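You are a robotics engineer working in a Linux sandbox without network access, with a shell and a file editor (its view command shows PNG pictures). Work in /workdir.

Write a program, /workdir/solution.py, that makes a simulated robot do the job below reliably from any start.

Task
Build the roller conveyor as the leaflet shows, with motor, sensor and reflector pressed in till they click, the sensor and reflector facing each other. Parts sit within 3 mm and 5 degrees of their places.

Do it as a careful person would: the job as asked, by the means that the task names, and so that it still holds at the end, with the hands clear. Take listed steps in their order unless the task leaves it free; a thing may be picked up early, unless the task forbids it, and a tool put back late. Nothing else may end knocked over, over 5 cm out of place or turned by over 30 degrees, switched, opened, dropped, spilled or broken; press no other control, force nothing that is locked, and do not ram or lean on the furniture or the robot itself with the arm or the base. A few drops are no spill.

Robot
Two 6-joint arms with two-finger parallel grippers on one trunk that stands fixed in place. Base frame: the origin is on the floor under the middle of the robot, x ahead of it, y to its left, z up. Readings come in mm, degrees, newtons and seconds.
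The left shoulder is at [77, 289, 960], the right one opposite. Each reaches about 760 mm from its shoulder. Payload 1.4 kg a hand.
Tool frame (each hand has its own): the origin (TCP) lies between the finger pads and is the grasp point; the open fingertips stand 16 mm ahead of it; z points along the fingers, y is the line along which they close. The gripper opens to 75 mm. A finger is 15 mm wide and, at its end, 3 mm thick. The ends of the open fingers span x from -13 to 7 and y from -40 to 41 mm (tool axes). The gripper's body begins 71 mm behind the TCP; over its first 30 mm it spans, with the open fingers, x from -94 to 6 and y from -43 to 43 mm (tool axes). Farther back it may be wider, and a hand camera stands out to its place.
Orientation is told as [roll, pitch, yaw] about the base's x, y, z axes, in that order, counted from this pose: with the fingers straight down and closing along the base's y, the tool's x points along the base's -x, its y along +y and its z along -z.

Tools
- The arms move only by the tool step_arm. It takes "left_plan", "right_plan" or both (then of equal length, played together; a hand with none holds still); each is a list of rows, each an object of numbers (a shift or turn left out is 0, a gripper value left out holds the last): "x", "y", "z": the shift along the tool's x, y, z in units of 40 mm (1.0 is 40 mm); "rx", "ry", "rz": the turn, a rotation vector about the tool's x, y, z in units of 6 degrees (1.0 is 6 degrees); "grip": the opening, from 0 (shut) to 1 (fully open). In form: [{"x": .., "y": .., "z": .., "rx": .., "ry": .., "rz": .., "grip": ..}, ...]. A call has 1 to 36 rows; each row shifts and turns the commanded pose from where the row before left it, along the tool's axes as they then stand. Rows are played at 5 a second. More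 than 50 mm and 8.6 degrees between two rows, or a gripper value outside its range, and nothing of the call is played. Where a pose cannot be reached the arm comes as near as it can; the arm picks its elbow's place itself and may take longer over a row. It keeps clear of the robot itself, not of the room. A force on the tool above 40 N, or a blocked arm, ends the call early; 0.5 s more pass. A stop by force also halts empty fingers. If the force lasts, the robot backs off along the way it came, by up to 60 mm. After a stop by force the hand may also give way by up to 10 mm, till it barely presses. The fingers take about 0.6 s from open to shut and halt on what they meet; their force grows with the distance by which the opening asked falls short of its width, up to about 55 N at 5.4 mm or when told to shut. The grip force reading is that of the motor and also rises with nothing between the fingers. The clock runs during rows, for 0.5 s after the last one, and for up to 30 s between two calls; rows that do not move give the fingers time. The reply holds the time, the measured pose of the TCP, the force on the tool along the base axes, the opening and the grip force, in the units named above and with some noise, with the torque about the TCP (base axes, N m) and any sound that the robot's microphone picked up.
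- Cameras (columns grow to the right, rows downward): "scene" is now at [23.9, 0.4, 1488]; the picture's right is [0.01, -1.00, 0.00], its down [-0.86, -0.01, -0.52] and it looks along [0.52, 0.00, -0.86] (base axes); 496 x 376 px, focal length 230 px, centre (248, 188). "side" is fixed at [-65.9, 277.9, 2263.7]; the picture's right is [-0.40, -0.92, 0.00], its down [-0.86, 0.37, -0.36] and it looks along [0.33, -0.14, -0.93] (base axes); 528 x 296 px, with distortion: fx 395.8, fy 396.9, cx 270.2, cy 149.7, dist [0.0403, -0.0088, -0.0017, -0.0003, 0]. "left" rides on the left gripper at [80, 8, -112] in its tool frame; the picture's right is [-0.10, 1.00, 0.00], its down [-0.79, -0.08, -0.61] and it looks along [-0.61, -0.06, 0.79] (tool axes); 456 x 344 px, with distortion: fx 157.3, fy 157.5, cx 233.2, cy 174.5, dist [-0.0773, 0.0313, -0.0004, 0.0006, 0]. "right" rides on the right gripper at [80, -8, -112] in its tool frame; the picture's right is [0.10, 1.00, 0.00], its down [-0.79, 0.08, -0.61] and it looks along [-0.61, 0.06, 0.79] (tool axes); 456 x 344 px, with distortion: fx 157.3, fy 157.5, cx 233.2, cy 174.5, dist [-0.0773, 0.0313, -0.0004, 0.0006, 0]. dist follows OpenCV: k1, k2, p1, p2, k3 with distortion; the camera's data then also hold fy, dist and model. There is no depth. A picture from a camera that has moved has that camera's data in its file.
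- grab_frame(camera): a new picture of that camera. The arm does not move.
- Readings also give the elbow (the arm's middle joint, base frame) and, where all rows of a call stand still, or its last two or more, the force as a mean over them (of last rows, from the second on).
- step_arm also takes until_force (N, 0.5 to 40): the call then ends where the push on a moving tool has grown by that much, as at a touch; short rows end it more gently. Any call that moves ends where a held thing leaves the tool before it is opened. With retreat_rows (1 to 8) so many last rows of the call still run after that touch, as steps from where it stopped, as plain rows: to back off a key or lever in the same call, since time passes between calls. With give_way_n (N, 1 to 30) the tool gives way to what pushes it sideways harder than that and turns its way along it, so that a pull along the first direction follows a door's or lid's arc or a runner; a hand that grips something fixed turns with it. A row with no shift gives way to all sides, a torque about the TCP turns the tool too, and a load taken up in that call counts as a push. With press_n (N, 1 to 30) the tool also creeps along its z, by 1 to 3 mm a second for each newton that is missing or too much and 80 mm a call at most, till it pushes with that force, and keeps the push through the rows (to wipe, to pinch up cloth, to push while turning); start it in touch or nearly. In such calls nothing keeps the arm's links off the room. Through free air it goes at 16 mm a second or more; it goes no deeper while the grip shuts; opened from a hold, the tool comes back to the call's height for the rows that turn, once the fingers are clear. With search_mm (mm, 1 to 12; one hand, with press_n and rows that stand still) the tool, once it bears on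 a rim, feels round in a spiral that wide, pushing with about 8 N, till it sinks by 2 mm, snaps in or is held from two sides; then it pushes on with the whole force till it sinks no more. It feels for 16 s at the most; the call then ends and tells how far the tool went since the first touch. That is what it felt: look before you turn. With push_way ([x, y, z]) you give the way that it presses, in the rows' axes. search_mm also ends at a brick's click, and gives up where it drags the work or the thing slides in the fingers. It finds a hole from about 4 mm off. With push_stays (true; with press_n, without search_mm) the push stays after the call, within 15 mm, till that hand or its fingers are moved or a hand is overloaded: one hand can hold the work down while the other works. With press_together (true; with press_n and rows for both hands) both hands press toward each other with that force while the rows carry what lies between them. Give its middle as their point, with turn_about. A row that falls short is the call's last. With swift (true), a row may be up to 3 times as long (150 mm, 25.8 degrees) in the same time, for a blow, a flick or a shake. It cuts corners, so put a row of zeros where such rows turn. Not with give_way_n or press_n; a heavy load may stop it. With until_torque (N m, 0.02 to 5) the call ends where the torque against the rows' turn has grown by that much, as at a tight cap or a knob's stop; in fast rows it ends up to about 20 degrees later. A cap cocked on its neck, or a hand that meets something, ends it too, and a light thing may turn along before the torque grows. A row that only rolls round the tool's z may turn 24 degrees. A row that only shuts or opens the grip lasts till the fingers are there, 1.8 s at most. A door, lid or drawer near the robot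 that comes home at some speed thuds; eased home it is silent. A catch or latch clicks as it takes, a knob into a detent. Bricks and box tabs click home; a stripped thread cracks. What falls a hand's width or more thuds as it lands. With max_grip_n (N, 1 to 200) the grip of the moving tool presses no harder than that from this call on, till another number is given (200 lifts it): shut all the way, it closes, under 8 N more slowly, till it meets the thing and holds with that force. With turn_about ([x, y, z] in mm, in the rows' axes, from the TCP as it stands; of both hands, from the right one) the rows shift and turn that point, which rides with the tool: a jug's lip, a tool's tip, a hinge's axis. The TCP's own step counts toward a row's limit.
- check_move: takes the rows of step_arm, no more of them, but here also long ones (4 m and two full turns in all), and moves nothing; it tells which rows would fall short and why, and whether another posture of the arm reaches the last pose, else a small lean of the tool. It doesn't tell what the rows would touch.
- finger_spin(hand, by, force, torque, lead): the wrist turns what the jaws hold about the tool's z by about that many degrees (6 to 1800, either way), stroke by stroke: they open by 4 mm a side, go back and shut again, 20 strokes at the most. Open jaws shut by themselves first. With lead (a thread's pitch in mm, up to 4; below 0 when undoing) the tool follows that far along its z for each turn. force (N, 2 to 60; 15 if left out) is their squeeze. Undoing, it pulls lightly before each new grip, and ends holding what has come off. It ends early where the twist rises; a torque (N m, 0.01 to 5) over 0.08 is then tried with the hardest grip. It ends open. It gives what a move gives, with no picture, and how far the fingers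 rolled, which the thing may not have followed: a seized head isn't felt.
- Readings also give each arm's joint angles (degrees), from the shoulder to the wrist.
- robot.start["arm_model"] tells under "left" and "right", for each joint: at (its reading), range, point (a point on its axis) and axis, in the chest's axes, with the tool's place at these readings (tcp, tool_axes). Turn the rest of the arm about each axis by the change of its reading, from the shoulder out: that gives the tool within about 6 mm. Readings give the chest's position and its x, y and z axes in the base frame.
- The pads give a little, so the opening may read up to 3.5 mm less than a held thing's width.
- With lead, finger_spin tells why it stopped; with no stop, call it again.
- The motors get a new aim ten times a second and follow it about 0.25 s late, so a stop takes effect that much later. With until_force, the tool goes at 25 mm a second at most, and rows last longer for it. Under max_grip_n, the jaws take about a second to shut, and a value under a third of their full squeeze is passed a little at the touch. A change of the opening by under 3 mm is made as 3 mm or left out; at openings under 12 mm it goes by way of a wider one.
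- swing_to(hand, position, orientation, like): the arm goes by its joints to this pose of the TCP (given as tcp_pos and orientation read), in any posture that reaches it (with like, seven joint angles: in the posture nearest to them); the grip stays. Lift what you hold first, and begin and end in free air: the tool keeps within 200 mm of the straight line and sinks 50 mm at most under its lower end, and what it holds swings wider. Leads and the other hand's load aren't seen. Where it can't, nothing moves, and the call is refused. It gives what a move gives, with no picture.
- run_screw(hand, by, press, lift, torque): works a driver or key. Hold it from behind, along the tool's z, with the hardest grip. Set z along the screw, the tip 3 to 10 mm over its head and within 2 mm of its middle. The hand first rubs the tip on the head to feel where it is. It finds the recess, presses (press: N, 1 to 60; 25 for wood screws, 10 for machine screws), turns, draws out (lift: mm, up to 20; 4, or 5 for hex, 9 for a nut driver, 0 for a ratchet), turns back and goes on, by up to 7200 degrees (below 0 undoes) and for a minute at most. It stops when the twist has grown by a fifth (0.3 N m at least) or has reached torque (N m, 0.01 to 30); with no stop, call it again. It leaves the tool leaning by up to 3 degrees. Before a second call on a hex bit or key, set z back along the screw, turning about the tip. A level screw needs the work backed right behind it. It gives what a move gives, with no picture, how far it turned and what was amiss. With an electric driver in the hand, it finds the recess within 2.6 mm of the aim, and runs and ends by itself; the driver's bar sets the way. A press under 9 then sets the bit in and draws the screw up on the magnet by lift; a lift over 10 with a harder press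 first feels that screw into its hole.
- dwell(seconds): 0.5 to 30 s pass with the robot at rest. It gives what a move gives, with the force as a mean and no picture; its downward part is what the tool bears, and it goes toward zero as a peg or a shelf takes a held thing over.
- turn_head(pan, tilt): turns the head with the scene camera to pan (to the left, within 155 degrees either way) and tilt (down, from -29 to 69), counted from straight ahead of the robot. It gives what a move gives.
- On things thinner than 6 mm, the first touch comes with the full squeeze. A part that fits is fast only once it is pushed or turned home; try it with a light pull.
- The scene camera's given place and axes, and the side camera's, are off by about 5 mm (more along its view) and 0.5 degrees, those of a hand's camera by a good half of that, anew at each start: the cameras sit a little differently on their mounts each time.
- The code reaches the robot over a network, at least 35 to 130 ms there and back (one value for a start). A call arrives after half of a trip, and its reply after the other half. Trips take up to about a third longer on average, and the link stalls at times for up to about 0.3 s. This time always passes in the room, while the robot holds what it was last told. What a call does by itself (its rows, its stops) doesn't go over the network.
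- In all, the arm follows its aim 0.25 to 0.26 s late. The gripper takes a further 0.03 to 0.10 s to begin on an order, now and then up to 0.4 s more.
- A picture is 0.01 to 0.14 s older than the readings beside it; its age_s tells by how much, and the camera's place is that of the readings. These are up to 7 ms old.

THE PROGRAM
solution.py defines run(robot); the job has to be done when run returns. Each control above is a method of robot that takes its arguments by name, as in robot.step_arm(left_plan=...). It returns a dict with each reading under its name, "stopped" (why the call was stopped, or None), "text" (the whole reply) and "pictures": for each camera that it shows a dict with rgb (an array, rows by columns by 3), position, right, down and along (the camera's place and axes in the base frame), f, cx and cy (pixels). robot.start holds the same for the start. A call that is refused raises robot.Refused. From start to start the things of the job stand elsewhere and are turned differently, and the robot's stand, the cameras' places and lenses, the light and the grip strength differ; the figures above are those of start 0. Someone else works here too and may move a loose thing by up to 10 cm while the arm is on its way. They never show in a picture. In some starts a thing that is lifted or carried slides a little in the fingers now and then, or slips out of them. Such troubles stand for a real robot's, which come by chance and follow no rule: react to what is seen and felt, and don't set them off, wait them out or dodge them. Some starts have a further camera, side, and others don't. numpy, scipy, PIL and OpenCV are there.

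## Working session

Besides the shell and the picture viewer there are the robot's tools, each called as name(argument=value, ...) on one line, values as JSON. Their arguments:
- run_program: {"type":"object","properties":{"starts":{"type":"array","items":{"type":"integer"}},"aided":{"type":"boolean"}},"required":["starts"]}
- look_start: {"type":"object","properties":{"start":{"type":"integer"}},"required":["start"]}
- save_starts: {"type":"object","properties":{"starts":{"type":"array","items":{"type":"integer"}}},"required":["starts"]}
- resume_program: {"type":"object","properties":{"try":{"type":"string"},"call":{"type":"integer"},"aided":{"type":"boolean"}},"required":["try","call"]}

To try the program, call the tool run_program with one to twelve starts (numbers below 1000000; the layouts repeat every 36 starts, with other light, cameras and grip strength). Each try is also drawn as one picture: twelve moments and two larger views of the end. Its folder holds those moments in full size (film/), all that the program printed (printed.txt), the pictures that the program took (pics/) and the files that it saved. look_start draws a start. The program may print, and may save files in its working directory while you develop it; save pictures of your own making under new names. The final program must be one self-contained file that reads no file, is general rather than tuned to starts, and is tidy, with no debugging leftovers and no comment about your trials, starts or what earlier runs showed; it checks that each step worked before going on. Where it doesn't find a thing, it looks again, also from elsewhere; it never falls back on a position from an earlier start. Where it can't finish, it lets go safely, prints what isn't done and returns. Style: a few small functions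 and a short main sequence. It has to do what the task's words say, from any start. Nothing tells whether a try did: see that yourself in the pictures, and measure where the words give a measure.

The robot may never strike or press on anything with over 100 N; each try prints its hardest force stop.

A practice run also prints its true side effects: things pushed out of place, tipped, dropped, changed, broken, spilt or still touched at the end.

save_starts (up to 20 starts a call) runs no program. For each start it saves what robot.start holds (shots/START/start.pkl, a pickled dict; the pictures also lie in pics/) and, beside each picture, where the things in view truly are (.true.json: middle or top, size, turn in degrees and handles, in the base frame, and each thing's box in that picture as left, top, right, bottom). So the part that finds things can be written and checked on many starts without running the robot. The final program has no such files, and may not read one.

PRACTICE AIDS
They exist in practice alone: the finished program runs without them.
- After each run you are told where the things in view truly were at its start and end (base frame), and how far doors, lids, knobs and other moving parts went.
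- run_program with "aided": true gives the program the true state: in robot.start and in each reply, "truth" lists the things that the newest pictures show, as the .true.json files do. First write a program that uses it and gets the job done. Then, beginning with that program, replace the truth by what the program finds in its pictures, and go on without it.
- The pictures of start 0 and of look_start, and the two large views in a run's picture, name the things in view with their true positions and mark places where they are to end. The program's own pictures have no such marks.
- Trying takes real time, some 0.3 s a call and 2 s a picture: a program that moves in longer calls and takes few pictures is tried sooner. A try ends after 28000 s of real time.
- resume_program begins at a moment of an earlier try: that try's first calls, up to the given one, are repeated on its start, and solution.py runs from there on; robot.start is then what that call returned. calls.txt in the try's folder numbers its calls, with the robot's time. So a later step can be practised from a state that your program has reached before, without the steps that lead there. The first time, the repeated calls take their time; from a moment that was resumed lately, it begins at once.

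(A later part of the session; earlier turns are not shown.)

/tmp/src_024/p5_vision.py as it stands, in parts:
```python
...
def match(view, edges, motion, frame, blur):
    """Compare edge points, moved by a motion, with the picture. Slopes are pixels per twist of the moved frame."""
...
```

```bash
cd /workdir/src; cat p8_cell.py p9_work.py
```

```text
# ---------------------------------------------------------------- keeping track of the table

STOCK = {BED: 1, LEAFLET: 1, RAIL: 2, CRADLE: 1, STAND: 1, STOP: 1, SENSOR: 1, REFLECTOR: 1, FRAME: 2, ROLLER: 4,
         DRIVE_ROLLER: 1, MOTOR: 1}


class Cell:
    """The arms, and all that is known to lie on the table."""

    def __init__(self, robot):
        self.robot, self.rim = robot, None
        self.arms = [Arm(robot, side) for side in ('left', 'right')]
        self.arms[0].partner, self.arms[1].partner = self.arms[::-1]
        self.things = [Thing(MOUNT, shift(z=820))]

    @property
    def chains(self):
        return [arm.chain for arm in self.arms]

    @property
    def bed(self):
        return next(t for t in self.things if t.kind is BED)

    @property
    def assembly(self):
        return [t for t in self.things if t.kind is BED or t.fitted]

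    def besides(self, *things):
        return [t for t in self.things if t not in things]

    def lacking(self):
        return [kind for kind, count in STOCK.items() if sum(t.kind is kind for t in self.things) < count]

    def use(self, arm=None):
        """Park every arm but this one."""
        for other in self.arms:
            if other is not arm and gap(other.pose, other.rest_pose())[0] > 40:
                other.travel(other.rest_pose(), self.things)
        return arm

    def look(self, arm):
        view = arm.look()
        balance(view, arm.table)
        return view

    def look_at(self, arm, points, distance, swivel=0, part=None):
        """A view of some points, or None if the arm has no way to get one."""
        pose, cost = viewpoint(arm, points, distance, self.things, self.besides(part), swivel)
        if np.isfinite(cost):
            self.use(arm).travel(pose, self.things, 75)
            return self.look(arm)

    def overview(self, pan=0):
        self.use()
        self.robot.turn_head(pan=pan, tilt=60)
        view = View(self.robot.grab_frame(camera='scene')['pictures']['scene'])
        balance(view, table_colour([view]))
        self.rim = table_rim(view) if self.rim is None else self.rim
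        return view

    def gather(self, views, demands):
        """Add the lacking things that the views show, the clearest first."""
        for demand, kind in itertools.product(demands, STOCK):
            while kind in self.lacking():
                thing, score = find(views, kind, WORK_AREA, self.rim, self.things)
                note('find', kind.name, demand, score, thing.middle, truth=thing)  #dbg
                if score < demand:
                    break
                self.things.append(thing)

    def blind_spots(self, views):
        """Points over the free table, the one that the views have shown least first."""
        points = grid(WORK_AREA + [(40, 80), (-60, -80)], 15, TABLE + 15).reshape(-1, 3)
        points = points[clearance(np.c_[points, np.zeros(len(points))][:, None], rivals(ROLLER, self.things), 0) > 10]
        seen = sum(unhidden(v, points, self.things) * (v.f[0] / norm(points - v.pose[:3, 3], axis=1)) ** 2 for v in views)
        near = np.exp(-(norm(points[:, None, :2] - points[None, :, :2], axis=2) / 30) ** 2)
        return points[np.argsort(-near @ (1 / (seen + 0.03)))]

    def complete(self):
        """Search the table, from ever new viewpoints, till no thing is lacking."""
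        if not self.lacking():
            return
        views, tried = [self.overview()], []
        self.gather(views, (0.8, 0.65))
        while self.lacking() and len(tried) < 16:
            spot = next(p for p in self.blind_spots(views) if all(norm(p - other) > 90 for other in tried))
            tried.append(spot)
            view = self.look_at(self.arms[int(spot[1] < 0)], spot + np.c_[circle(0, 0, 25, 8), np.zeros(8)], 290, (0, 45, -45)[len(tried) % 3])
            note('spot', spot, view is not None)  #dbg
            if view:
                views.append(view)
                self.gather([views[0], view], (0.7, 0.55))
        if set(self.lacking()) - set(HOLDERS):
            raise Trouble('not found: ' + ', '.join(kind.name for kind in self.lacking()))

    def refresh(self, view, part):
        """Measure a part and its neighbours anew. Those that have gone are looked for nearby, else count as lacking."""
        def nearness(thing):
            return norm(thing.middle - part.middle) - thing.kind.shape.radius

        for thing in sorted(self.besides(*self.assembly), key=lambda t: t is not part):
            kind, others = thing.kind, self.besides(thing)
            shown = unhidden(view, apply(thing.pose, kind.shape.points[::4]), others).mean()
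            if thing is not part and (kind in (MOUNT, LEAFLET) or nearness(thing) > 130 or shown < 0.7):
                continue
            found, score = examine(view, kind, thing.pose, others)
            if score < 0.6:
                area = thing.middle[:2] + np.array([[-130], [130]])
                found, score = max((found, score), find([view], kind, area, self.rim, others), key=lambda f: f[1])
            note('refresh', kind.name, shown, score, distance(kind, thing.pose, found.pose), truth=found)  #dbg
            if distance(kind, thing.pose, found.pose) > 20:
                thing.votes = 0.0
            thing.pose = found.pose
            if score < 0.4:
                self.things.remove(thing)
            elif thing is part:
                orient(view, part, others)


def get_to_know(cell):
    """Find the things from above, calibrate both arms on the bed, and search for what is still lacking."""
    for arm in cell.arms:
        arm.swing(arm.model.solve(arm.rest_pose()))
    for pan in (0, 15, -15):
        if set(cell.lacking()) & {BED, LEAFLET, SENSOR, REFLECTOR}:
            cell.gather([cell.overview(pan)], (0.8, 0.65))
    if set(cell.lacking()) & {BED, LEAFLET}:
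        raise Trouble('the bed and the leaflet are not both in sight')
    for arm in cell.arms:
        learn_arm(cell.use(arm), cell.bed, cell.things)
    cell.complete()



# ---------------------------------------------------------------- handling the parts

Step = namedtuple('Step', 'kind seat entries tilt')      # entries: the heights over its seat at which a part may catch
STEPS = ([Step(MOTOR, flat(-80, 0, 0, 90), [4.6], 4.5)]
         + [Step(FRAME, flat(0, 46, 0, 0), [34, 12.6], 0), Step(FRAME, flat(0, -46, 0, 180), [12.6], 0)]
         + [Step(ROLLER if x > -80 else DRIVE_ROLLER, flat(x, 0, 45.2, 90), [24.6, 15], 0) for x in SLOTS]
         + [Step(RAIL, flat(0, y, 58.8, 0), [11], 0) for y in (46, -46)]
         + [Step(STOP, flat(106, 0, 28.7, 90), [30, 15], 0),
            Step(SENSOR, flat(40, -88, 0, 90), [12.2], 7), Step(REFLECTOR, flat(40, 88, 0, -90), [12.2], 7)])
HOVER = 50                               # the height over its seat at which a part is clear of all
ATTEMPTS = 6


def seats_of(cell, step):
    """The poses in which a part is at home. Those that rest on the frames follow the frames' play."""
    seat = cell.bed.pose @ step.seat
    plays = [untwist(inv(seat) @ t.pose @ inv(cell.bed.pose @ t.seat) @ seat) for t in cell.assembly
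             if t.kind is FRAME and step.seat[2, 3] > 0 and abs(t.seat[1, 3] - step.seat[1, 3]) < 50]
    if plays:
        seat = seat @ twist(np.mean(plays, 0) * [1, 1, 0, 0, 0, 1])
    rolls = LEANS if step.kind in (ROLLER, DRIVE_ROLLER) else [0]
    return np.array([seat @ turn('z', 180 * half) @ turn('x', roll) for half in {0, step.kind.half_turn} for roll in rolls])


def plan_for(cell, part, step):
    return Plan(cell, part, seats_of(cell, step), step.entries[0] + 8)


def hover_over(arm, tool, least, opening, things):
    """Travel to the lowest pose over this one that leaves room all round."""
    poses = np.array([arm.over(tool, height) for height in np.linspace(least, 160, 5)])
    room = clearance(arm_balls(arm.chain, arm.joints_for(poses), np.full(5, opening)), things)
    arm.travel(poses[np.minimum(room, 12).argmax()], things, None if arm.load else opening)


def lower(arm, tool, height, bend=None):
    """Move straight to a height over a tool pose."""
    arm.glide([arm.over(tool, h) for h in np.linspace(arm.pose[2, 3] - tool[2, 3], height, 4)[1:]], bend)


def choose(cell, step):
    """Take a close look at the handiest part for a step, and plan how to grasp it."""
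    parts = [t for t in cell.things if t.kind is step.kind and not t.fitted]
    seated = plan_for(cell, parts[0], step).seated
    takes = [best_take(cell.chains, t, np.minimum(seated, REGRASP + 3), cell.besides(t)) for t in parts]
    part, take = min(zip(parts, takes), key=lambda pair: pair[1].cost)
    for arm in cell.arms[::-1] if take.arm else cell.arms:
        view = cell.look_at(arm, part.spots(), 170 + part.kind.shape.radius / 2, part=part)
        if view:
            cell.refresh(view, part)
            break
    if set(cell.lacking()) - set(HOLDERS):
        raise Trouble('something has been moved')
    take = plan_for(cell, part, step).take()
    note('take', part.kind.name, take.cost, take.arm, take.grasp, take.opening)  #dbg
    if take.tool is None:
        raise Trouble(f'no way to grasp the {part.kind.name}')
    return part, take


def close_in(cell, arm, part, take):
    """Bring the open fingers round a part, looking as the hand comes down."""
    expected, planned = part.pose, inv(part.pose) @ take.tool
    hover_over(arm, take.tool, 65, take.opening, cell.things)
    views = [cell.look(arm)]
    cell.refresh(views[0], part)
    if part not in cell.things or norm(apply(part.pose, part.kind.shape.corners) - apply(expected, part.kind.shape.corners), axis=1).max() > 22:
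        raise Trouble(f'the {part.kind.name} is not where it was')
    for height in (30, 0):
        tool = part.pose @ planned
        lower(arm, tool, height)
        arm.settle(arm.over(tool, height), 2.2)
        views.append(cell.look(arm))
        for some in (views[-1:], views):
            found = fit(some, [part], shift(*part.middle), (3, 3, 2, 0.5, 0.5, 3), COARSE[2:], cell.besides(part), wary=len(some) > 1)
            note('close', height, found.quality, found.size, untwist(shift(*-part.middle) @ found.motion @ shift(*part.middle)), view=(views[-1], [part]) if len(some) == 1 else None)  #dbg
            if found.quality < 0.3:
                raise Trouble(f'the {part.kind.name} is not where it was')
        part.pose = found.motion @ part.pose
    if orient(views[-1], part, cell.besides(part)):
        raise Trouble(f'the {part.kind.name} lies another way round')
    tool = part.pose @ planned
    arm.settle(tool, 2)
    return tool


def pick(cell, part, take):
    """Grasp a part, lift it, and see how it sits in the fingers."""
    arm, kind = cell.use(cell.arms[take.arm]), part.kind
    tool = close_in(cell, arm, part, take)
    for _ in range(2):
        slack = untwist(inv(arm.pose) @ tool) * [1, 0, 1, 0, 1, 0]
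        arm.grip(0)
        note('gripped', arm.width, kind.widths[take.grasp], arm.miss(tool, tool[:3, 3]))  #dbg
        if -5 < arm.width - kind.widths[take.grasp] < 2:
            break
        arm.grip(take.opening)
        arm.settle(shift(z=3) @ arm.pose, 0.8)
    else:
        part.failed.append(take.grasp)
        raise Trouble(f'the {kind.name} is not in the fingers as it should be')
    part.failed = []
    cell.things.remove(part)
    arm.load, arm.hold = part, twist(slack) @ inv(kind.grips[take.grasp])
    arm.rise(45)
    sight_load(arm, [cell.look(arm)], cell.things, 1.5)
    return arm


def sight_load(arm, views, others, sideways, tool=None):
    """Measure how the part sits between the pads, where it may have slid down or swung round."""
    tool, part = arm.pose if tool is None else tool, arm.load
    frame, part.pose = tool @ shift(z=PAD) @ turn('y', np.degrees(np.arctan2(-tool[2, 0], -tool[2, 2]))), tool @ arm.hold
    found = fit(views, [part], frame, (sideways, 0.7, 3, 0.7, 3, 0.7), COARSE[1:] + FINE[-1:], others, wary=True)
    note('load', found.quality, found.size, untwist(inv(frame) @ found.motion @ frame), arm.width, view=(views[0], [Thing(part.kind, found.motion @ part.pose)]))  #dbg
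    if found.quality < 0.25:
        raise Trouble(f'the {part.kind.name} does not show in the fingers')
    part.pose = found.motion @ part.pose
    arm.hold = inv(tool) @ part.pose


def let_go(cell, arm):
    part, arm.load = arm.load, None
    cell.things.append(part)
    arm.relax()
    arm.grip(opened(arm.width + 1.5, 4))
    arm.rise(50)


def set_down(cell, arm, place):
    """Lower the held part onto the table till it touches, and let go."""
    hover_over(arm, place @ inv(arm.hold), 35, arm.width, cell.things)
    sight_load(arm, [cell.look(arm)], cell.things, 0.3)
    tool = place @ inv(arm.hold)
    lower(arm, tool, 6)
    arm.settle(shift(z=5) @ tool, 2, (40, 40, 50))
    for depth in (2, 6, 10):
        lower(arm, tool, -depth, 0)
        note('down', depth, arm.miss(tool, tool[:3, 3]))  #dbg
        if arm.pose[2, 3] > tool[2, 3] - depth + 3:
            break
    arm.load.pose = rested(arm.load.kind, place, [])
    let_go(cell, arm)


def watch(cell, arm, seat, slant):
    """Bring the other arm's camera to see the held part over its seat from the side. Return the arms that see it."""
    tools = shift(z=np.array([30, 10, 80])) @ seat @ inv(arm.hold)
    postures = [arm.joints, *np.where(np.isnan(arm.chain.solve(tools)), arm.joints, arm.chain.solve(tools))]
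    part = Thing(arm.load.kind, tools[0] @ arm.hold)
    sight, things = part.middle - (tools[0] @ arm.mount)[:3, 3], [*cell.things, Thing(part.kind, arm.held)]
    pose, cost = viewpoint(arm.partner, part.spots(24), 215, things + [arm.body(postures, 25)],
                           cell.things + [arm.body(postures[1:2])], slant=slant, across=sight / norm(sight))
    eye = part.middle - (pose @ arm.partner.mount)[:3, 3]  #dbg
    note('watch', cost, norm(eye), np.degrees(np.arccos(eye @ sight / norm(eye) / norm(sight))))  #dbg
    if np.isinf(cost):
        return [arm]
    arm.partner.travel(pose, things, 75)
    return [arm, arm.partner]


def sight_assembly(cell, arm, part):
    """A view that is set right by the assembly in it, and the motion from the arm's world to the true one."""
    view, assembly = cell.look(arm), cell.assembly
    found = fit([view], assembly, shift(*part.middle), (4, 4, 4, 1, 1, 1), COARSE[1:], [part, *cell.besides(part, *assembly)])
    note('view', found.quality, found.size, untwist(shift(*-part.middle) @ found.motion @ shift(*part.middle)))  #dbg
    if found.quality < 0.35:
        raise Trouble('the bed is not where it was')
    view.pose = inv(found.motion) @ view.pose
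    return view, inv(found.motion)


def measure_play(cell, views, part):
    """Find where the frames stand within the play of their pins."""
    for frame in [t for t in cell.assembly if t.kind is FRAME]:
        frame.pose = seat = cell.bed.pose @ frame.seat
        frame.pose = fit(views, [frame], seat, (1, 1, 0.1, 0.2, 0.1, 0.5), FINE, [part, *cell.besides(part, frame)]).motion @ seat


class Fitting:
    """Puts the part that an arm holds into one of a step's seats."""

    def __init__(self, cell, arm, step, index):
        self.cell, self.arm, self.step, self.index = cell, arm, step, index
        self.part, self.seat, self.arms = arm.load, seats_of(cell, step)[index], [arm]
        arm.clicked = False

    def locate(self):
        """Measure where the seat lies for this arm."""
        self.part.pose = self.arm.held
        view, motion = sight_assembly(self.cell, self.arm, self.part)
        self.seat = inv(motion) @ seats_of(self.cell, self.step)[self.index]
        note('bed', self.offset(), view=(view, [Thing(self.part.kind, motion @ self.arm.held)] + self.cell.assembly))  #dbg
        return view, motion

    def sight(self):
        """Measure the seat, and with both cameras the part in the fingers."""
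        view, motion = self.locate()
        views = [view] + [sight_assembly(self.cell, other, self.part)[0] for other in self.arms[1:]]
        measure_play(self.cell, views, self.part)
        sight_load(self.arm, views, self.cell.things, 3 if len(views) > 1 else 0.3, motion @ self.arm.pose)
        self.seat = inv(motion) @ seats_of(self.cell, self.step)[self.index]
        note('both', self.offset(), view=(views[-1], [self.part] + self.cell.assembly))  #dbg

    def offset(self):  #dbg
        return untwist(inv(self.seat) @ self.arm.held)  #dbg
  #dbg
    def heights(self):
        """How far the part's corners are above their places."""
        corners = self.part.kind.shape.corners
        return apply(self.arm.held, corners)[:, 2] - apply(self.seat, corners)[:, 2]

    def dip(self, offset, entry, room):
        """Hold the part at an offset with some room over an entry, so that the shoulder alone swings it in, and do that."""
        arm, length = self.arm, self.part.kind.shape.corners[:, 0].max()
        for round_ in range(8):
            goal = shift(z=entry) @ self.seat @ offset
            joints, point = arm.joints_for(goal @ inv(arm.hold)), goal[:3, 3]
            way = arm.chain.levers(joints, point)[1, :3]
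            over = arm.chain.pose(joints + SHOULDER * np.degrees(room / way[2]))
            if gap(arm.pose, over)[0] > 10:
                lower(arm, over, 0)
            elif not arm.nudge(over, point, 0.7 + 0.1 * round_, np.maximum(np.array([0.25, 0.25, 0.6]) * length, 15), way):
                break
            self.locate()
        note('aimed', arm.miss(over, point), way / way[2], round_)  #dbg
        arm.dip(self.heights().mean() - entry + 6, point)
        note('dipped', entry, self.offset())  #dbg

    def passed(self, entry):
        return self.heights().max() < entry - 2.5

    def drop_in(self, attempt):
        """Lower the part into its seat, on later attempts a little aside."""
        arm, entries = self.arm, self.step.entries
        offset = shift(*np.array([np.cos(2.4 * attempt), np.sin(2.4 * attempt)]) * 0.7 * np.sqrt(attempt // 2))
        for above, entry in zip([99] + entries, entries):
            if not self.passed(entry):
                self.dip(offset, entry, min(above - entry - 4, 8))
                self.locate()
            if not self.passed(entry):
                arm.rub(4)
                self.locate()
                note('rubbed', entry, self.offset())  #dbg
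            if not self.passed(entry):
                return False
        for _ in range(2):
            arm.push(arm.pressing((0, 0, -3)))
        self.sight()
        note('seated', self.heights().min(), self.heights().max())  #dbg
        return self.heights().mean() < 0.4 * entries[-1] and self.heights().max() < 0.6 * entries[-1]

    def slide_in(self, attempt):
        """Set the part's foot down with a corner in its socket, slide it into that corner, stand it up and press."""
        arm, entry, corners = self.arm, self.step.entries[0], np.array([45, 135, 225, 315])
        offsets = turn('z', corners) @ shift(-4) @ turn('y', self.step.tilt) @ turn('z', -corners)
        ways = (self.seat @ turn('z', corners))[:, :3, 0]
        cost = effort(arm.chain, shift(z=entry) @ self.seat @ offsets @ inv(arm.hold), arm.width, self.cell.things, 0)
        cost -= ways @ (self.seat[:3, 3] - arm.chain.base) / 125
        best = np.argsort(cost)[attempt // 2 % max(1, min(np.isfinite(cost).sum(), 3))]
        note('corner', cost, best)  #dbg
        self.dip(offsets[best], entry, 8)
        arm.glide([shift(*ways[best] * mm) @ arm.pose for mm in (3, 6, 9)], arm.pressing(ways[best] - [0, 0, 2.5]))
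        note('slid', self.offset())  #dbg
        if norm((arm.held - self.seat)[:2, 3]) > 7:
            return False
        upright = untwist(inv(arm.held) @ shift(*arm.held[:3, 3] - self.seat[:3, 3]) @ self.seat)
        arm.glide([arm.held @ twist(share * upright) @ inv(arm.hold) for share in (0.33, 0.67, 1)],
                  arm.pressing(ways[best] - [0, 0, 3]))
        note('upright', self.offset())  #dbg
        arm.push(arm.pressing((0, 0, -4)))
        self.locate()
        if self.heights().mean() > 7:
            arm.rub(4)
            self.locate()
        note('sunk', self.heights().min(), self.heights().max())  #dbg
        return self.heights().mean() < 7 and self.press_home(24 if attempt < 3 else 30)

    def press_home(self, limit):
        """Press on the part, harder and harder, till it clicks."""
        for force in range(12, limit + 1, 6):
            with contextlib.suppress(Trouble):
                if not self.arm.clicked:
                    self.arm.push(self.arm.pressing((0, 0, -force)))
                    note('press', force, self.offset())  #dbg
        return self.arm.clicked

    def insert(self):
        """Get the part in. Where it stays on a rim, lift it, look anew and try again."""
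        arm = self.arm
        hover_over(arm, self.seat @ inv(arm.hold), HOVER, arm.width, self.cell.things)
        for attempt in range(ATTEMPTS):
            self.arms = watch(self.cell, arm, self.seat, (50, 20, 70)[attempt % 3])
            self.sight()
            if (self.slide_in if self.step.tilt else self.drop_in)(attempt):
                return
            arm.relax()
            arm.rise(HOVER - self.heights().mean())
        raise Trouble(f'the {self.part.kind.name} does not go in')

    def check(self):
        """Measure the part that has been let go against the bed, and count it as fitted if it is at home."""
        cell, part = self.cell, self.part
        part.pose = seat = seats_of(cell, self.step)[self.index]
        views = [sight_assembly(cell, arm, part)[0] for arm in self.arms]
        found = fit(views, [part], seat, (2, 2, 2, 2, 2, 2), COARSE[2:], cell.besides(part), wary=True)
        part.seat = inv(cell.bed.pose) @ seat
        part.fitted = self.arm.clicked or found.quality > 0.3 and distance(part.kind, found.motion @ seat, seat) < 7
        part.pose = seat if part.fitted else found.motion @ seat
        note('check', part.fitted, found.quality, found.size, untwist(inv(seat) @ found.motion @ seat), view=(views[-1], [part] + cell.assembly))  #dbg


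def deliver(cell, arm, step):
    """Take the held part to its seat, or to a place on the table from which a better grasp leads there."""
    part, plan = arm.load, plan_for(cell, arm.load, step)
    tool, opening = inv(arm.hold), opened(arm.width, 4)
    direct = plan.seating(arm.chain, tool, opening, 0)
    cell.use(arm)
    if direct.min() > REGRASP:
        places, onward, _ = plan.detours()
        indirect = onward + effort(arm.chain, places @ tool, opening, cell.things, 0)
        note('detour', direct.min(), indirect.min(initial=999))  #dbg
        if (indirect < direct.min()).any():
            return set_down(cell, arm, places[indirect.argmin()])
    if np.isinf(direct.min()):
        raise Trouble(f'no way to put the {part.kind.name} down')
    fitting = Fitting(cell, arm, step, direct.argmin())
    fitting.insert()
    let_go(cell, arm)
    fitting.check()


def recover(cell):
    """After a mishap: get the hands up, and keep in them only what is really there."""
    for arm in cell.arms:
        if arm.pose[2, 3] < TABLE + 130:
            arm.relax()
            if not arm.load and arm.width < 70:
                arm.grip(opened(arm.width, 5))
            arm.rise(60)
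        if arm.load:
            arm.grip(0)
        if arm.load and arm.width < 1.5:
            arm.load.pose, arm.load.votes = rested(arm.load.kind, arm.held, cell.things), 0.0
            cell.things.append(arm.load)
            arm.load = None


def install(cell, step):
    goal = len(cell.assembly) + 1
    for _ in range(10):
        try:
            arm = next((arm for arm in cell.arms if arm.load), None)
            if not arm:
                cell.complete()
                arm = pick(cell, *choose(cell, step))
            deliver(cell, arm, step)
        except Trouble as trouble:
            print('trying again:', trouble)
            note('TROUBLE', trouble)  #dbg
            recover(cell)
        if len(cell.assembly) == goal:
            return
    raise Trouble(f'the {step.kind.name} is not in its place')


def run(robot):
    cell = Cell(robot)
    try:
        get_to_know(cell)
        for step in STEPS:
            install(cell, step)
        print('the conveyor is built')
    except Trouble as trouble:
        print('not finished:', trouble)
    cell.use()
```

```bash
cd /workdir/dev; cat harness.py build.py ed.py sm.py pic.py; cat pl1.py
```

```text
import os; os.environ['OMP_NUM_THREADS']=os.environ['OPENBLAS_NUM_THREADS']='1'
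START=int(os.getcwd().split('start')[-1].split('_')[0]) if 'start' in os.getcwd() else -1
import pickle,time,core,traceback,copyreg
from aid import *
from draw import draw
from PIL import Image
KN={k.name:k for k in vars(core).values() if isinstance(k,Kind)}
def kind_named(n): return KN[n]
copyreg.pickle(Kind,lambda k:(kind_named,(k.name,)))
class Rec:
    def __init__(s,r,n=0): s.r=r; s.start=r.start; s.Refused=r.Refused; s.n=n; s.t=0; s.truth=[]; s.pic=None
    def __reduce__(s): return (str,('robot',))
    def __getattr__(s,k):
        def f(**a):
            r=getattr(s.r,k)(**a); s.n+=1; s.t=r.get('time_s',s.t)
            if k=='grab_frame': s.truth=r.get('truth') or []
            x=r['text']
            odd=[l for l in x.splitlines() if l.strip() and not l.startswith(('left_','right_','chest','head pan','time','left joints','right joints','stops so far'))]
            if odd and k!='grab_frame': core.note('EVENT',k,odd)
            return r
        return f
def fmt(a):
    if isinstance(a,np.ndarray):
        if a.shape==(6,): a=np.r_[a[:3],np.degrees(a[3:])]
        return '['+' '.join(f'{v:.1f}' for v in a.ravel())+']'
    if isinstance(a,(float,np.floating)): return f'{a:.2f}'
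    if isinstance(a,list): return '['+' '.join(map(fmt,a))+']'
    return str(a)
def setup(robot,n=0):
    R=Rec(robot,n); f=open('notes.txt','w'); os.makedirs('ov',exist_ok=True); os.makedirs('dump',exist_ok=True)
    def note(*a,truth=None,view=None,dump=None):
        s=' '.join(map(fmt,a))
        if truth is not None:
            C=[t for t in things_of(R.truth) if t.kind is truth.kind]
            if C: s+=' off '+fmt(min((truth.middle-t.middle for t in C),key=norm))
        if view is not None and a[0] in('bed','both','check'):
            T=things_of(R.truth); part=view[1][0]; bed=next(t for t in view[1] if t.kind is BED)
            tb=[t for t in T if t.kind is BED]; tp=[t for t in T if t.kind is part.kind]
            if tb and tp:
                tp=min(tp,key=lambda t:norm(t.middle-part.middle)); t=apply(inv(tb[0].pose),tp.middle[None])[0]
                s+=' true '+fmt(t)+' err '+fmt(apply(inv(bed.pose),part.middle[None])[0]-t)
        if view is not None:
            try: Image.fromarray(draw(view[0],view[1],s=2,crop=False)[::-1,::-1]).save(f'ov/{R.n:04d}_{a[0]}.jpg',quality=88)
            except Exception as e: s+=f' (draw {e})'
            v=copy.copy(view[0]); v.light=v.tones=None
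            pickle.dump((v,view[1],dump,R.truth),open(f'dump/{R.n:04d}_{a[0]}.pkl','wb'))
        print(R.n,f'{R.t:.0f}s',s,file=f,flush=True)
    g=open('trace.txt','w')
    def trace(a,part,r):
        z=lambda v:' '.join(f'{x:.2f}' for x in v)
        print(R.n,a.side[0],len(part)-1,'q',z(a.q),'lag',z(a.aim-a.q),'bias',z(a.bias),'F',r[a.side+'_force'],'w',a.width,file=g,flush=True)
        if r['stopped'] or 'out of reach' in r['text']: print(part.round(1),file=g,flush=True)
    core.note=note; core.trace=trace; core.print=lambda *a:None; return R
def measure(cell,R):
    cell.overview(); T=things_of(R.truth); beds=[t for t in T if t.kind is BED]; out=[]
    if not beds: return
    for st in STEPS:
        seat=Thing(st.kind,beds[0].pose@st.seat); C=[(t,r) for t,r in zip(T,R.truth) if t.kind is st.kind]
        if not C: out.append(st.kind.name[-6:]+' ?'); continue
        t,r=min(C,key=lambda c:norm(c[0].middle-seat.middle)); d=(t.middle-seat.middle)@beds[0].pose[:3,:3]
        m=180 if st.kind.half_turn else 360; y=(yaw_of(t.pose)-yaw_of(seat.pose)+m/2)%m-m/2
        out.append(f'{st.kind.name[-6:]} {d[0]:.1f},{d[1]:.1f},{d[2]:.1f} y{y:.0f} t{r.get("tilt")}')
    core.note('END',' | '.join(out))
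def job(robot,resume=None,upto=13,troubles=4,skip=()):
    if resume:
        cell,first,n=pickle.load(open(resume,'rb')); R=setup(robot,n); cell.robot=R
        for a in cell.arms: a.robot=R
    else: R=setup(robot); cell=Cell(R); first=-1
    rec=core.recover; count=[0]
    def recover(c):
        count[0]+=1
        if count[0]>troubles: raise SystemError('too many troubles')
        rec(c)
    core.recover=recover
    try:
        for i in range(first,upto):
            if i<0: get_to_know(cell); continue
            if i in skip: continue
            pickle.dump((cell,i,R.n),open(f'step{i}.pkl','wb')); core.note('STEP',i,STEPS[i].kind.name)
            count[0]=0; install(cell,STEPS[i])
        print('built',round(time.process_time()))
    except (Trouble,SystemError) as t: print('not finished:',i,t); return
    measure(cell,R)
import glob,sys
src=''.join(open(f).read() for f in sorted(glob.glob('/workdir/src/p*.py')))
open('/workdir/dev/core.py','w').write(src+'\n\ndef note(*a,**k): pass\ndef trace(*a,**k): pass\n')
open('/workdir/dev/final.py','w').write(''.join(l for l in src.splitlines(True) if not l.rstrip().endswith('#dbg')))
import os; os.chdir('/workdir/src')
import glob
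def F(n): return glob.glob(f'p{n}_*.py')[0]
def sub(n,a,b,all=False):
    f=F(n); s=open(f).read(); assert a in s,(f,a); open(f,'w').write(s.replace(a,b) if all else s.replace(a,b,1))
def between(n,a,b,new):
    f=F(n); s=open(f).read(); i=s.index(a); j=s.index(b,i) if b else len(s); open(f,'w').write(s[:i]+new+s[j:])
# one-line-per-step summary of runs
import sys,glob,re,os
for d in sorted(sum((glob.glob(f'/workdir/runs/{a}*') for a in sys.argv[1:]),[])):
    if not os.path.exists(d+'/notes.txt'): continue
    print('==',os.path.basename(d)); out=[]; cur=None
    for l in open(d+'/notes.txt'):
        p=l.split(); k=p[2]
        if k=='STEP': cur=dict(n=p[3],name=p[-1],call=p[0],t=p[1],ev=[],a=0,g=0); out.append(cur)
        elif cur is None:
            if k in('EVENT','TROUBLE'): print('  ',l.strip()[:120])
        elif k=='END': print('  ',l.strip())
        elif k=='aimed': cur['a']+=1
        elif k=='gripped': cur['g']+=1
        elif k=='TROUBLE': cur['ev'].append(f'@{p[0]} '+' '.join(p[3:]).replace('the ',''))
        elif k=='EVENT': cur['ev'].append(f'@{p[0]} '+('snap' if 'snap' in l else ' '.join(p[4:])[:50]))
        elif k=='check' and p[3]!='True': cur['ev'].append(f'@{p[0]} check false')
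        elif k=='watch' and p[3]=='inf': cur['ev'].append('nowatch')
    print('  '+' | '.join(f"{c['n']}:{c['name'][:4]}@{c['call']} g{c['g']}a{c['a']}"+(' ['+'; '.join(c['ev'])+']' if c['ev'] else '') for c in out), 'end', p[0],p[1])
import sys,glob,re,numpy as np
from PIL import Image
from sheet import sheet
def pic(run,call):
    d=f'/workdir/runs/{run}'; calls=[int(l.split()[0]) for l in open(d+'/calls.txt') if 'grab_frame' in l]
    fs=sorted((f for f in glob.glob(d+'/pics/*.png') if not f.split('/')[-1].startswith('000')),key=lambda f:int(f.split('/')[-1].split('_')[0]))
    return fs[calls.index(call)]
if __name__=='__main__':
    ims=[]
    for a in sys.argv[3:]:
        run,c=a.split(':'); f=pic(run.replace('s','_start'),int(c)); im=np.array(Image.open(f).convert('RGB')); ims.append(im if 'scene' in f else np.ascontiguousarray(im[::-1,::-1]))
    sheet(ims,'/workdir/view/a.png',int(sys.argv[1]),float(sys.argv[2]),False)
import sys,pickle,time
from aid import *
from lay import truth
class Fake(Cell):
    def __init__(s,n):
        d=pickle.load(open(f'../shots/{n}/start.pkl','rb')); s.ch=[Chain(d,h) for h in('left','right')]
        th=things_of(truth(n),1-2*(n%2)); s.things=th; bed=s.bed
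        v=View(d['pictures']['scene']); balance(v,table_colour([v])); s.rim=table_rim(v)
        if not any(t.kind is LEAFLET for t in th): th.append(Thing(LEAFLET,shift(max(bed.pose[0,3]+180,600),bed.pose[1,3],740)))
        x=min(s.rim[:,0].min(),262); s.rim=np.array([(x,-450,0),(900,-450,0),(900,650,0),(x,650,0)],float)
        th.append(Thing(MOUNT,shift(0,0,820)))
    chains=property(lambda s:s.ch)
if __name__=='__main__':
  for s in map(int,sys.argv[1:]):
    cell=Fake(s); out=[]; t0=time.time(); bed=cell.bed
    for step in STEPS:
        kind=step.kind; txt=''
        C=[t for t in cell.things if t.kind is kind and not t.fitted]
        if not C: out.append('-'); continue
        seated=plan_for(cell,C[0],step).seated
        part=min(C,key=lambda p:best_take(cell.chains,p,np.minimum(seated,REGRASP+3),cell.besides(p)).cost) if len(C)>1 else C[0]
        for i in range(4):
            plan=plan_for(cell,part,step); k=plan.take()
            if k.tool is None: txt+='INF'; break
            dg=gap(k.tool,part.pose@kind.grips[k.grasp])[1]
            txt+='LR'[k.arm]+(f'{k.cost:.0f}')+(f'^{dg:.0f}' if dg>1 else '')
            c=plan.seated[k.arm,k.grasp]
            if c<REGRASP: break
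            P,on,_=plan.detours(); c2=on+effort(cell.chains[k.arm],P@kind.grips[k.grasp],opened(kind.widths[k.grasp],4),plan.things)
            if c<c2.min(): break
            part.pose=rested(kind,P[c2.argmin()],[])
        part.pose=plan.seats[0]; part.fitted=True; part.seat=inv(bed.pose)@part.pose; out.append(txt)
    print(s,np.round(bed.pose[:2,3]),round(yaw_of(bed.pose)),round(cell.rim[:,0].min()),' '.join(out),f'{time.time()-t0:.0f}s',flush=True)
```

View /workdir/start0/pics/000_scene.png

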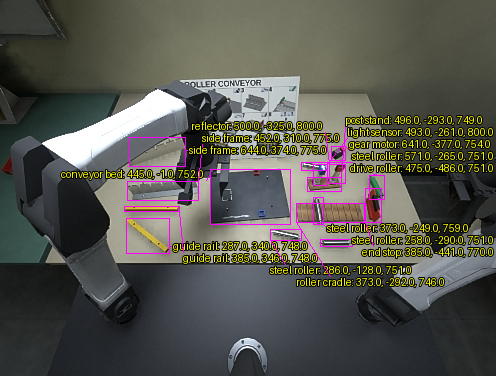

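```bash
cd /workdir; python dev/sm.py 024 | cut -c1-900; cat > dev/rs1.py <<'E'
import sys,glob,re,numpy as np,collections
D=collections.defaultdict(list)
for d in sum((glob.glob(f'/workdir/runs/{a}*') for a in sys.argv[1:]),[]):
    for l in open(d+'/notes.txt'):
        m=re.match(r'\d+ \S+ refresh (.*?) ([\d.]+) ([-\d.]+) ([\d.]+)(?: off \[(.*)\])?',l)
        if m and m[5]: D[m[1]].append((float(m[3]),np.linalg.norm(list(map(float,m[5].split())))))
for k,v in D.items():
    v=np.array(v); g=v[v[:,1]<15,0]; b=v[v[:,1]>=15,0]
    print(k,len(g),np.percentile(g,[0,3,10,50]).round(2) if len(g) else '','bad',np.sort(b).round(2)[-8:])
E
python dev/rs1.py 024 023
```

```text
== 024_start1
  0:moto@46 g2a2 [@72 something has been moved; @84 [left hand out of reach, approached as far as the ; @84 left arm was held up; @140 snap] | 1:fram@145 g1a2 | 2:fram@189 g2a1 | 3:roll@257 g1a3 | 4:roll@320 g1a1 | 5:roll@366 g1a1 [@370 something has been moved] | 6:roll@419 g6a0 [@423 no way to grasp steel roller; @449 steel roller is not in fingers as it should be; @467 steel roller is not in fingers as it should be; @488 steel roller is not in fingers as it should be] end 488 1080s
== 024_start10
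   682 1313s END motor 0.8,-0.8,-0.3 y179 t0 |  frame -0.0,0.2,-0.1 y0 t0 |  frame -0.8,-1.4,-0.1 y0 t0 | roller -0.2,1.5,-0.5 y0 t15 | roller 0.9,-2.2,-0.5 y0 t15 | roller 0.0,0.0,-0.5 y0 t105 | roller -0.2,-1.8,-0.5 y0 t15 | roller 0.2,-1.5,-0.5 y0 t45 | e rail -0.1,-0.5,-1.1 y0 t0 | e rail -0.7,-0.7,-1.1 y-1 t0 | d stop -0.2,-3.5,-3.0 y0 t0 | sensor 0.2,0.2,-0.3 y-1 t0 | lector 0.8,-0.5,-0.3 y-1 t0
  0:moto@48 g4a1 [@111 [stopped in row 6 (left hand): the held thing left; @111 left arm was held up; @142 snap] | 1:fram@147 g1a4 | 2:fram@215 g1a1 | 3:roll@251 g1a2 [nowatch] | 4:roll@290 g1a2 | 5:roll@330 g1a2 [@336 steel roller is not where it was] | 6:roll@383 g1a2 | 7:roll@424 g2a2 | 8:rail@491 g1a1 | 9:rail@521 g1a1 | 10:stop@555 g1a2 | 11:sens@601 g1a1 [@637 snap] | 12:refl@642 g1a1 [@673 snap] end 682 1313s
== 024_start11
  0:moto@44 g2a1 [@98 snap] | 1:fram@103 g1a2 | 2:fram@154 g0a0 [@158 something has been moved; @163 something has been moved; @168 something has been moved; @173 something has been moved] end 173 389s
== 024_start12
   702 1281s END motor 0.5,0.5,-0.3 y-180 t0 |  frame 1.0,-0.4,-0.1 y0 t0 |  frame -1.0,0.4,-0.1 y-1 t0 | roller 0.9,1.9,-0.5 y-1 t15 | roller -0.0,1.5,-0.5 y-1 t15 | roller 0.1,1.0,-0.5 y-1 t15 | roller 0.2,0.5,-0.5 y-1 t15 | roller 0.3,0.0,-0.5 y-1 t15 | e rail 0.9,-0.9,-1.1 y0 t0 | e rail -1.0,-0.1,-1.1 y-1 t0 | d stop 0.2,-2.3,-3.0 y-1 t0 | sensor -0.5,0.2,-0.3 y-1 t0 | lector 0.8,-0.2,-0.3 y0 t0
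  0:moto@46 g3a1 [@50 motor is not where it was; @129 snap] | 1:fram@134 g1a2 | 2:fram@179 g1a1 | 3:roll@226 g1a1 | 4:roll@271 g1a2 | 5:roll@310 g1a2 | 6:roll@353 g1a1 | 7:roll@386 g2a2 | 8:rail@429 g1a4 | 9:rail@535 g1a1 | 10:stop@572 g1a2 | 11:sens@621 g1a1 [@652 snap] | 12:refl@657 g1a1 [@692 snap] end 702 1281s
== 024_start14
  0:moto@41 g2a0 [@64 [stopped in row 7 (right hand): the held thing lef; @64 right arm was held up; @69 no way to grasp motor; @73 right arm does not reach; @75 no way to grasp motor] end 75 189s
== 024_start2
  0:moto@42 g2a0 [@78 bed is not where it was; @85 bed is not where it was; @92 bed is not where it was; @99 bed is not where it was] end 99 276s
== 024_start4
   end 86 255s
== 024_start5
   782 1372s END motor -0.3,-1.0,-0.3 y-180 t0 |  frame -0.1,0.7,-0.1 y0 t0 |  frame -0.1,0.2,-0.1 y-0 t0 | roller 0.4,-0.6,-0.5 y-0 t15 | roller -0.6,-1.5,-0.5 y0 t15 | roller 0.2,-1.0,-0.5 y-1 t15 | roller 0.2,-1.7,-0.5 y-1 t15 | roller -0.4,0.6,-0.5 y-1 t15 | e rail -0.6,-0.1,-1.1 y0 t0 | e rail -0.6,0.9,-1.1 y0 t0 | d stop 0.1,1.1,-3.0 y0 t0 | sensor -0.1,1.4,-0.3 y-1 t0 | lector -0.5,0.1,-0.3 y1 t0
  0:moto@48 g3a1 [@124 snap] | 1:fram@129 g1a2 | 2:fram@176 g1a1 | 3:roll@216 g1a2 | 4:roll@254 g1a2 | 5:roll@294 g1a2 | 6:roll@339 g1a3 | 7:roll@410 g1a8 [nowatch] | 8:rail@550 g1a1 | 9:rail@586 g1a1 | 10:stop@621 g1a2 | 11:sens@683 g1a1 [@720 snap] | 12:refl@725 g1a2 [@772 snap] end 782 1372s
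== 024_start6
  0:moto@44 g3a1 [@114 snap] | 1:fram@119 g1a2 | 2:fram@173 g1a1 | 3:roll@212 g1a2 | 4:roll@263 g1a2 | 5:roll@306 g1a2 | 6:roll@345 g1a2 [@350 [left hand out of reach, approached as far as the ; @350 left arm was held up; @355 [left hand out of reach, approached as far as the ; @355 left arm was held up; @368 right arm does not reach] | 7:roll@411 g0a0 [@416 [left hand out of reach, approached as far as the ; @416 left arm was held up; @421 [left hand out of reach, approached as far as the ; @421 left arm was held up; @429 [left hand out of reach, approached as far as the ; @429 left arm was held up; @437 [left hand out of reach, approached as far as the ; @437 left arm was held up] end 437 897s
== 024_start7
  0:moto@49 g3a24 [@202 motor does not go in; @304 motor does not go in; @440 motor does not go in; @557 motor does not go in] end 557 927s
== 024_start8
  0:moto@44 g3a1 [@121 snap] | 1:fram@126 g1a2 | 2:fram@173 g1a1 | 3:roll@211 g1a4 | 4:roll@278 g1a2 | 5:roll@321 g1a3 | 6:roll@387 g1a2 | 7:roll@423 g1a2 | 8:rail@464 g1a0 [@479 no clear way for right arm; @481 no clear way for right arm; @483 no clear way for right arm; @485 no clear way for right arm] end 485 903s
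== 024_start9
  0:moto@44 g3a1 [@112 snap] | 1:fram@117 g1a2 | 2:fram@165 g1a1 | 3:roll@209 g1a4 | 4:roll@281 g1a3 [@288 steel roller is not where it was] | 5:roll@354 g1a2 | 6:roll@407 g1a2 | 7:roll@453 g1a2 | 8:rail@490 g1a1 | 9:rail@527 g0a0 [@533 [left hand out of reach, approached as far as the ; @533 left arm was held up; @539 [left hand out of reach, approached as far as the ; @539 left arm was held up; @545 [left hand out of reach, approached as far as the ; @545 left arm was held up; @551 [left hand out of reach, approached as far as the ; @551 left arm was held up] end 551 1041s
motor 84 [0.67 0.78 0.84 1.  ] bad [0.19 0.79 0.85 0.98 1.   1.03 1.1  1.16]
end stop 33 [0.58 0.7  0.85 1.03] bad [0.94 1.   1.11]
cradle 38 [0.87 0.98 1.01 1.1 ] bad [1.15]
steel roller 119 [0.47 0.57 0.62 0.77] bad [0.68 0.69 0.7  0.76 0.78 0.79 0.81 0.82]
side frame 56 [0.31 0.35 0.52 0.74] bad [0.57 0.71 0.74 0.8  0.8  0.84 0.93]
guide rail 56 [0.98 1.   1.02 1.25] bad [1.08 1.14 1.22 1.26 1.32 1.36]
drive roller 18 [0.93 0.99 1.05 1.18] bad [1.11 1.18 1.24 1.28]
sensor 29 [0.5  0.59 0.68 0.81] bad []
stand 33 [0.89 0.93 0.99 1.11] bad [0.9  1.02 1.27]
reflector 39 [0.43 0.44 0.61 0.88] bad [0.46 0.77 0.91]
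```

```bash
cd /workdir; cat dev/data.py dev/aid.py; sed -n 1,40p dev/d3.py; for s in 5 10 12; do echo $s; grep -E "STEP|both|check" runs/024_start$s/notes.txt | awk '/STEP/{s=$4} s>=3&&s<=10' | grep -B1 check | grep -v '^--' | cut -c1-130 | sed 's/^[0-9]* [0-9]*s //' | awk 'NR%2{a=$0;next}{print a" || "$0}' | sed -E 's/true \[[^]]*\]//; s/check True [0-9.]+ [0-9.]+//' ; done
```

```text
import pickle,sys,glob,time
from aid import *
FILES=sorted(glob.glob('/workdir/runs/01[35]_*/log.pkl'),key=lambda f:int(f.split('start')[1].split('/')[0]))
def load(f):
    d=pickle.load(open(f,'rb'))
    class R: start=d['start']; grab_frame=lambda s,camera:{'pictures':{camera:s.pic}}
    arms={}
    for h,e in zip(('left','right'),d['errors']):
        a=arms[h]=Arm(R(),h); a.errors=e; a.chain.place=a.model.place@twist(e[18:])
    V=[]
    for l in d['log']:
        if l['h']=='scene': v=View(l['pic'])
        else:
            a=arms[l['h']]; a.read(l['r']); a.robot.pic=l['pic']; v=a.look()
        v.h,v.tag=l['h'],l['tag']; V.append(v)
    T={}
    for t in d['truth']+[t for l in d['log'][:30] for t in l['truth']]:
        if not any(k[0]==t['name'] and norm(np.subtract(k[1],t['centre']))<25 for k in T): T[t['name'],tuple(t['centre'])]=t
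    return V,list(T.values()),arms
def true_things(V,T):
    for h in('scene','left','right'):
        w=table_colour([v for v in V if v.h==h and v.tag in('scene','bed')])
        for v in V:
            if v.h==h: balance(v,w)
    th=things_of(T); m=[i for i,t in enumerate(th) if t.kind is MOTOR][0]
    C=[thing_of(dict(T[m],yaw=T[m]['yaw']+a),side) for a in(0,90,180,270) for side in(1,-1)]; U=[v for v in V if v.tag in('motor','survey') and v.h=='right']
    S=[judge(U,MOTOR,c.pose,[])[1] for c in C]
    th[m]=C[np.argmax(S)]; true_things.S=f'{np.argmax(S)} {np.sort(S)[-2:].round(2)}'; return th
from core import *
KINDS={'conveyor bed':BED,'drive roller':DRIVE_ROLLER,'steel roller':ROLLER,'end stop':STOP,'gear motor':MOTOR,'guide rail':RAIL,'light sensor':SENSOR,'reflector':REFLECTOR,'post stand':STAND,'roller cradle':CRADLE,'side frame':FRAME}
def thing_of(t,side=1):
    k=KINDS.get(t['name'],LEAFLET); c=t['centre']; z=t['foot_top_z'][0]; y=t['yaw']
    if k in(ROLLER,DRIVE_ROLLER): T=flat(*c,y+90)
    elif k is FRAME: T=flat(c[0],c[1],c[2]-34.85,y+180)@shift(y=-11.5)
    elif k is MOTOR:
        T=flat(*c,y-90)@turn('x',side*t['tilt'])@shift(-8.5,0,-17)
    elif k in(STOP,SENSOR,REFLECTOR): T=flat(c[0],c[1],z,y+(90 if k is SENSOR else -90))
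    elif k is BED: T=flat(c[0],c[1],z+11.3,y)
    elif k is LEAFLET: T=flat(c[0],c[1],740,y+90)@shift(-96)
    else: T=flat(c[0],c[1],z,y)
    return Thing(k,T)
def things_of(truth,side=1): return [thing_of(t,side) for t in truth]
from data import *
ORD=[BED,LEAFLET,RAIL,RAIL,CRADLE,STAND,DRIVE_ROLLER,STOP,SENSOR,REFLECTOR,FRAME,FRAME,MOTOR]+[ROLLER]*4
mode=sys.argv[1]
for f in [FILES[int(i)] for i in sys.argv[2:]] or FILES:
    V,T,arms=load(f); th=true_things(V,T); t0=time.time()
    rim=table_rim(V[0]); U=[v for v in V if v.tag in(('scene',) if mode=='s' else('scene','survey'))]; known=[]; txt=[]; todo=list(ORD)
    for thr in(.75,.62,.5,-5):
      failed=set()
      for k in list(todo):
        if k in failed: continue
        g,s=find(U,k,WORK_AREA,rim,known); C=[t for t in th if t.kind is k]
        if s<thr: failed.add(k); continue
        known.append(g); todo.remove(k)
        D=min(distance(k,g.pose,t.pose) for t in C); far=min(norm(g.middle-t.middle) for t in C)>k.shape.radius*.7
        txt.append(f'{k.name[:3]} {s*100:.0f}'+(f'/{D:.0f}' if D>22 else '')+('!!!' if far else ''))
    t1=time.time()-t0
    print(f[18:-8],' '.join(txt),f'{t1:.0f}s false',[int(100*find(U,k,WORK_AREA,rim,known)[1]) for k in(FRAME,ROLLER,MOTOR,REFLECTOR)],flush=True)
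5
both [2.7 0.4 4.1 -0.5 -1.6 0.6]  err [0.4 1.1 1.6] ||  [1.9 0.2 0.1 0.3 0.9 -0.0] true [-80.0 1.4 44.7] err [0.1 -1.6 0.5]
both [-0.8 0.1 -0.1 0.7 -0.3 0.2]  err [-0.6 -1.0 0.4] ||  [-0.8 0.2 -0.7 0.2 0.4 0.1] true [-40.2 1.7 44.7] err [0.3 -1.6 0.5]
both [-0.4 -0.7 -0.1 -0.2 -2.0 -0.2]  err [-1.1 -1.6 -0.3] ||  [-0.7 0.5 -0.4 -0.4 -0.6 -0.3] true [-0.4 2.0 44.7] err [0.6 -1.9 0.5]
both [1.9 -1.5 2.5 -0.5 0.6 0.4]  err [-0.3 -1.3 -0.6] ||  [0.1 0.9 0.7 -0.0 -0.8 -0.6] true [40.0 -0.7 44.7] err [0.2 0.6 0.5]
both [0.5 -1.1 0.5 0.3 0.4 0.2]  err [-1.2 -1.2 -0.5] ||  [0.2 0.4 -1.5 0.2 -0.4 -0.6] true [79.6 0.6 44.7] err [0.5 -0.5 0.5]
both [0.7 -0.5 0.4 0.4 0.5 -0.5]  err [-0.2 1.3 1.5] ||  [0.5 0.0 0.1 -0.0 0.3 -0.5] true [-0.6 45.9 65.7] err [0.6 0.8 1.1]
both [0.5 -0.8 1.4 0.5 0.6 -0.1]  err [0.2 0.3 2.5] ||  [0.5 -0.2 0.5 -0.5 0.1 0.2] true [-0.6 -45.1 65.7] err [0.8 -0.6 1.1]
both [-3.4 0.7 0.4 0.4 2.4 -0.5]  err [0.3 1.3 3.4] ||  [-1.4 0.1 -1.2 -0.6 -0.1 -0.3] true [106.1 1.1 55.7] err [-0.2 -0.8 3.0]
10
both [1.0 -0.1 0.7 1.1 -0.8 -0.1]  err [0.0 0.2 1.1] ||  [0.8 -0.0 0.0 -0.2 -0.4 -0.9] true [-80.2 1.5 44.7] err [0.3 -0.8 0.5]
both [-0.2 -0.6 -2.0 0.6 -2.2 0.2]  err [1.2 2.5 -1.2] ||  [-0.5 0.4 -1.3 0.0 -0.5 -0.6] true [-40.1 -2.3 44.7] err [-0.0 2.8 0.5]
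both [0.4 1.0 2.5 -0.2 0.1 -0.3]  err [-0.4 0.0 1.2] ||  [0.1 0.1 -0.5 -0.2 -1.2 0.3] true [0.0 0.0 44.7] err [-0.5 0.5 0.5]
both [0.1 -0.2 -0.6 0.3 -0.9 0.1]  err [-0.2 3.5 -0.1] ||  [-0.4 0.7 -1.3 0.6 -1.9 -0.4] true [39.9 -2.8 44.7] err [-0.5 3.4 0.5]
both [-0.3 -0.4 1.9 0.3 -0.5 0.2]  err [0.2 1.6 1.4] ||  [-0.2 -0.1 -0.3 0.3 0.1 0.5] true [80.2 -1.5 44.7] err [-0.5 1.7 0.5]
both [0.4 -0.4 0.8 0.1 0.4 -0.1]  err [-0.8 0.7 1.9] ||  [0.3 -0.4 0.2 -0.3 0.1 0.1] true [0.9 45.7 65.7] err [-1.2 1.1 1.1]
both [-0.1 -0.1 0.6 0.1 0.7 -0.4]  err [0.5 0.8 1.7] ||  [0.5 0.1 -0.1 0.4 0.0 -0.6] true [-0.7 -46.7 65.7] err [0.5 0.7 1.1]
both [-2.2 -0.1 0.2 -0.3 0.2 0.0]  err [-0.3 1.5 3.2] ||  [-2.0 -0.3 0.2 0.4 0.2 -0.1] true [105.8 -3.5 55.7] err [-0.2 3.6 3.0]
12
both [-3.0 0.6 3.1 0.1 0.4 0.3]  err [-0.9 -1.4 1.6] ||  [-2.3 0.3 0.5 -0.3 0.1 0.5] true [-79.4 -1.1 44.7] err [-0.4 1.5 0.5]
both [1.0 0.5 1.1 -0.5 0.1 0.9]  err [0.7 0.9 -0.3] ||  [-0.1 0.1 -3.0 0.2 0.1 0.8] true [-39.2 -0.6 44.7] err [-0.4 1.0 0.5]
both [-1.9 0.6 1.2 -1.4 1.0 -0.2]  err [-0.6 0.5 0.8] ||  [-1.5 -0.2 -5.3 0.2 -0.5 0.8] true [-0.2 -2.0 44.7] err [0.3 2.3 0.5]
both [-1.1 -0.5 -0.7 -0.8 -0.5 0.0]  err [-0.5 1.7 -0.3] ||  [-1.4 -0.6 -1.3 0.6 -0.5 0.5] true [41.0 -1.6 44.7] err [-0.9 1.8 0.5]
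both [-2.1 -0.1 0.7 -0.1 -0.4 -0.1]  err [-0.6 0.2 1.2] ||  [-1.5 -0.5 -0.8 0.4 -0.7 0.4] true [81.1 -2.1 44.7] err [-0.8 2.3 0.5]
both [0.1 3.4 0.4 -1.0 0.3 -0.1]  err [-0.9 0.2 1.5] ||  [0.1 1.4 0.5 -1.5 -0.1 -0.1] true [0.9 45.1 65.7] err [-0.9 1.7 1.1]
both [0.3 -0.1 0.0 -0.1 -0.2 -0.4]  err [0.9 0.1 1.1] ||  [0.1 0.6 -0.5 -0.1 -0.3 -0.5] true [-1.0 -46.1 65.7] err [0.6 0.2 1.1]
both [-2.3 -0.9 -0.1 -1.9 0.7 -0.2]  err [-0.3 1.0 2.9] ||  [-1.7 -0.1 -0.2 0.4 0.1 -0.1] true [106.2 -2.3 55.7] err [-0.2 2.9 3.0]
```

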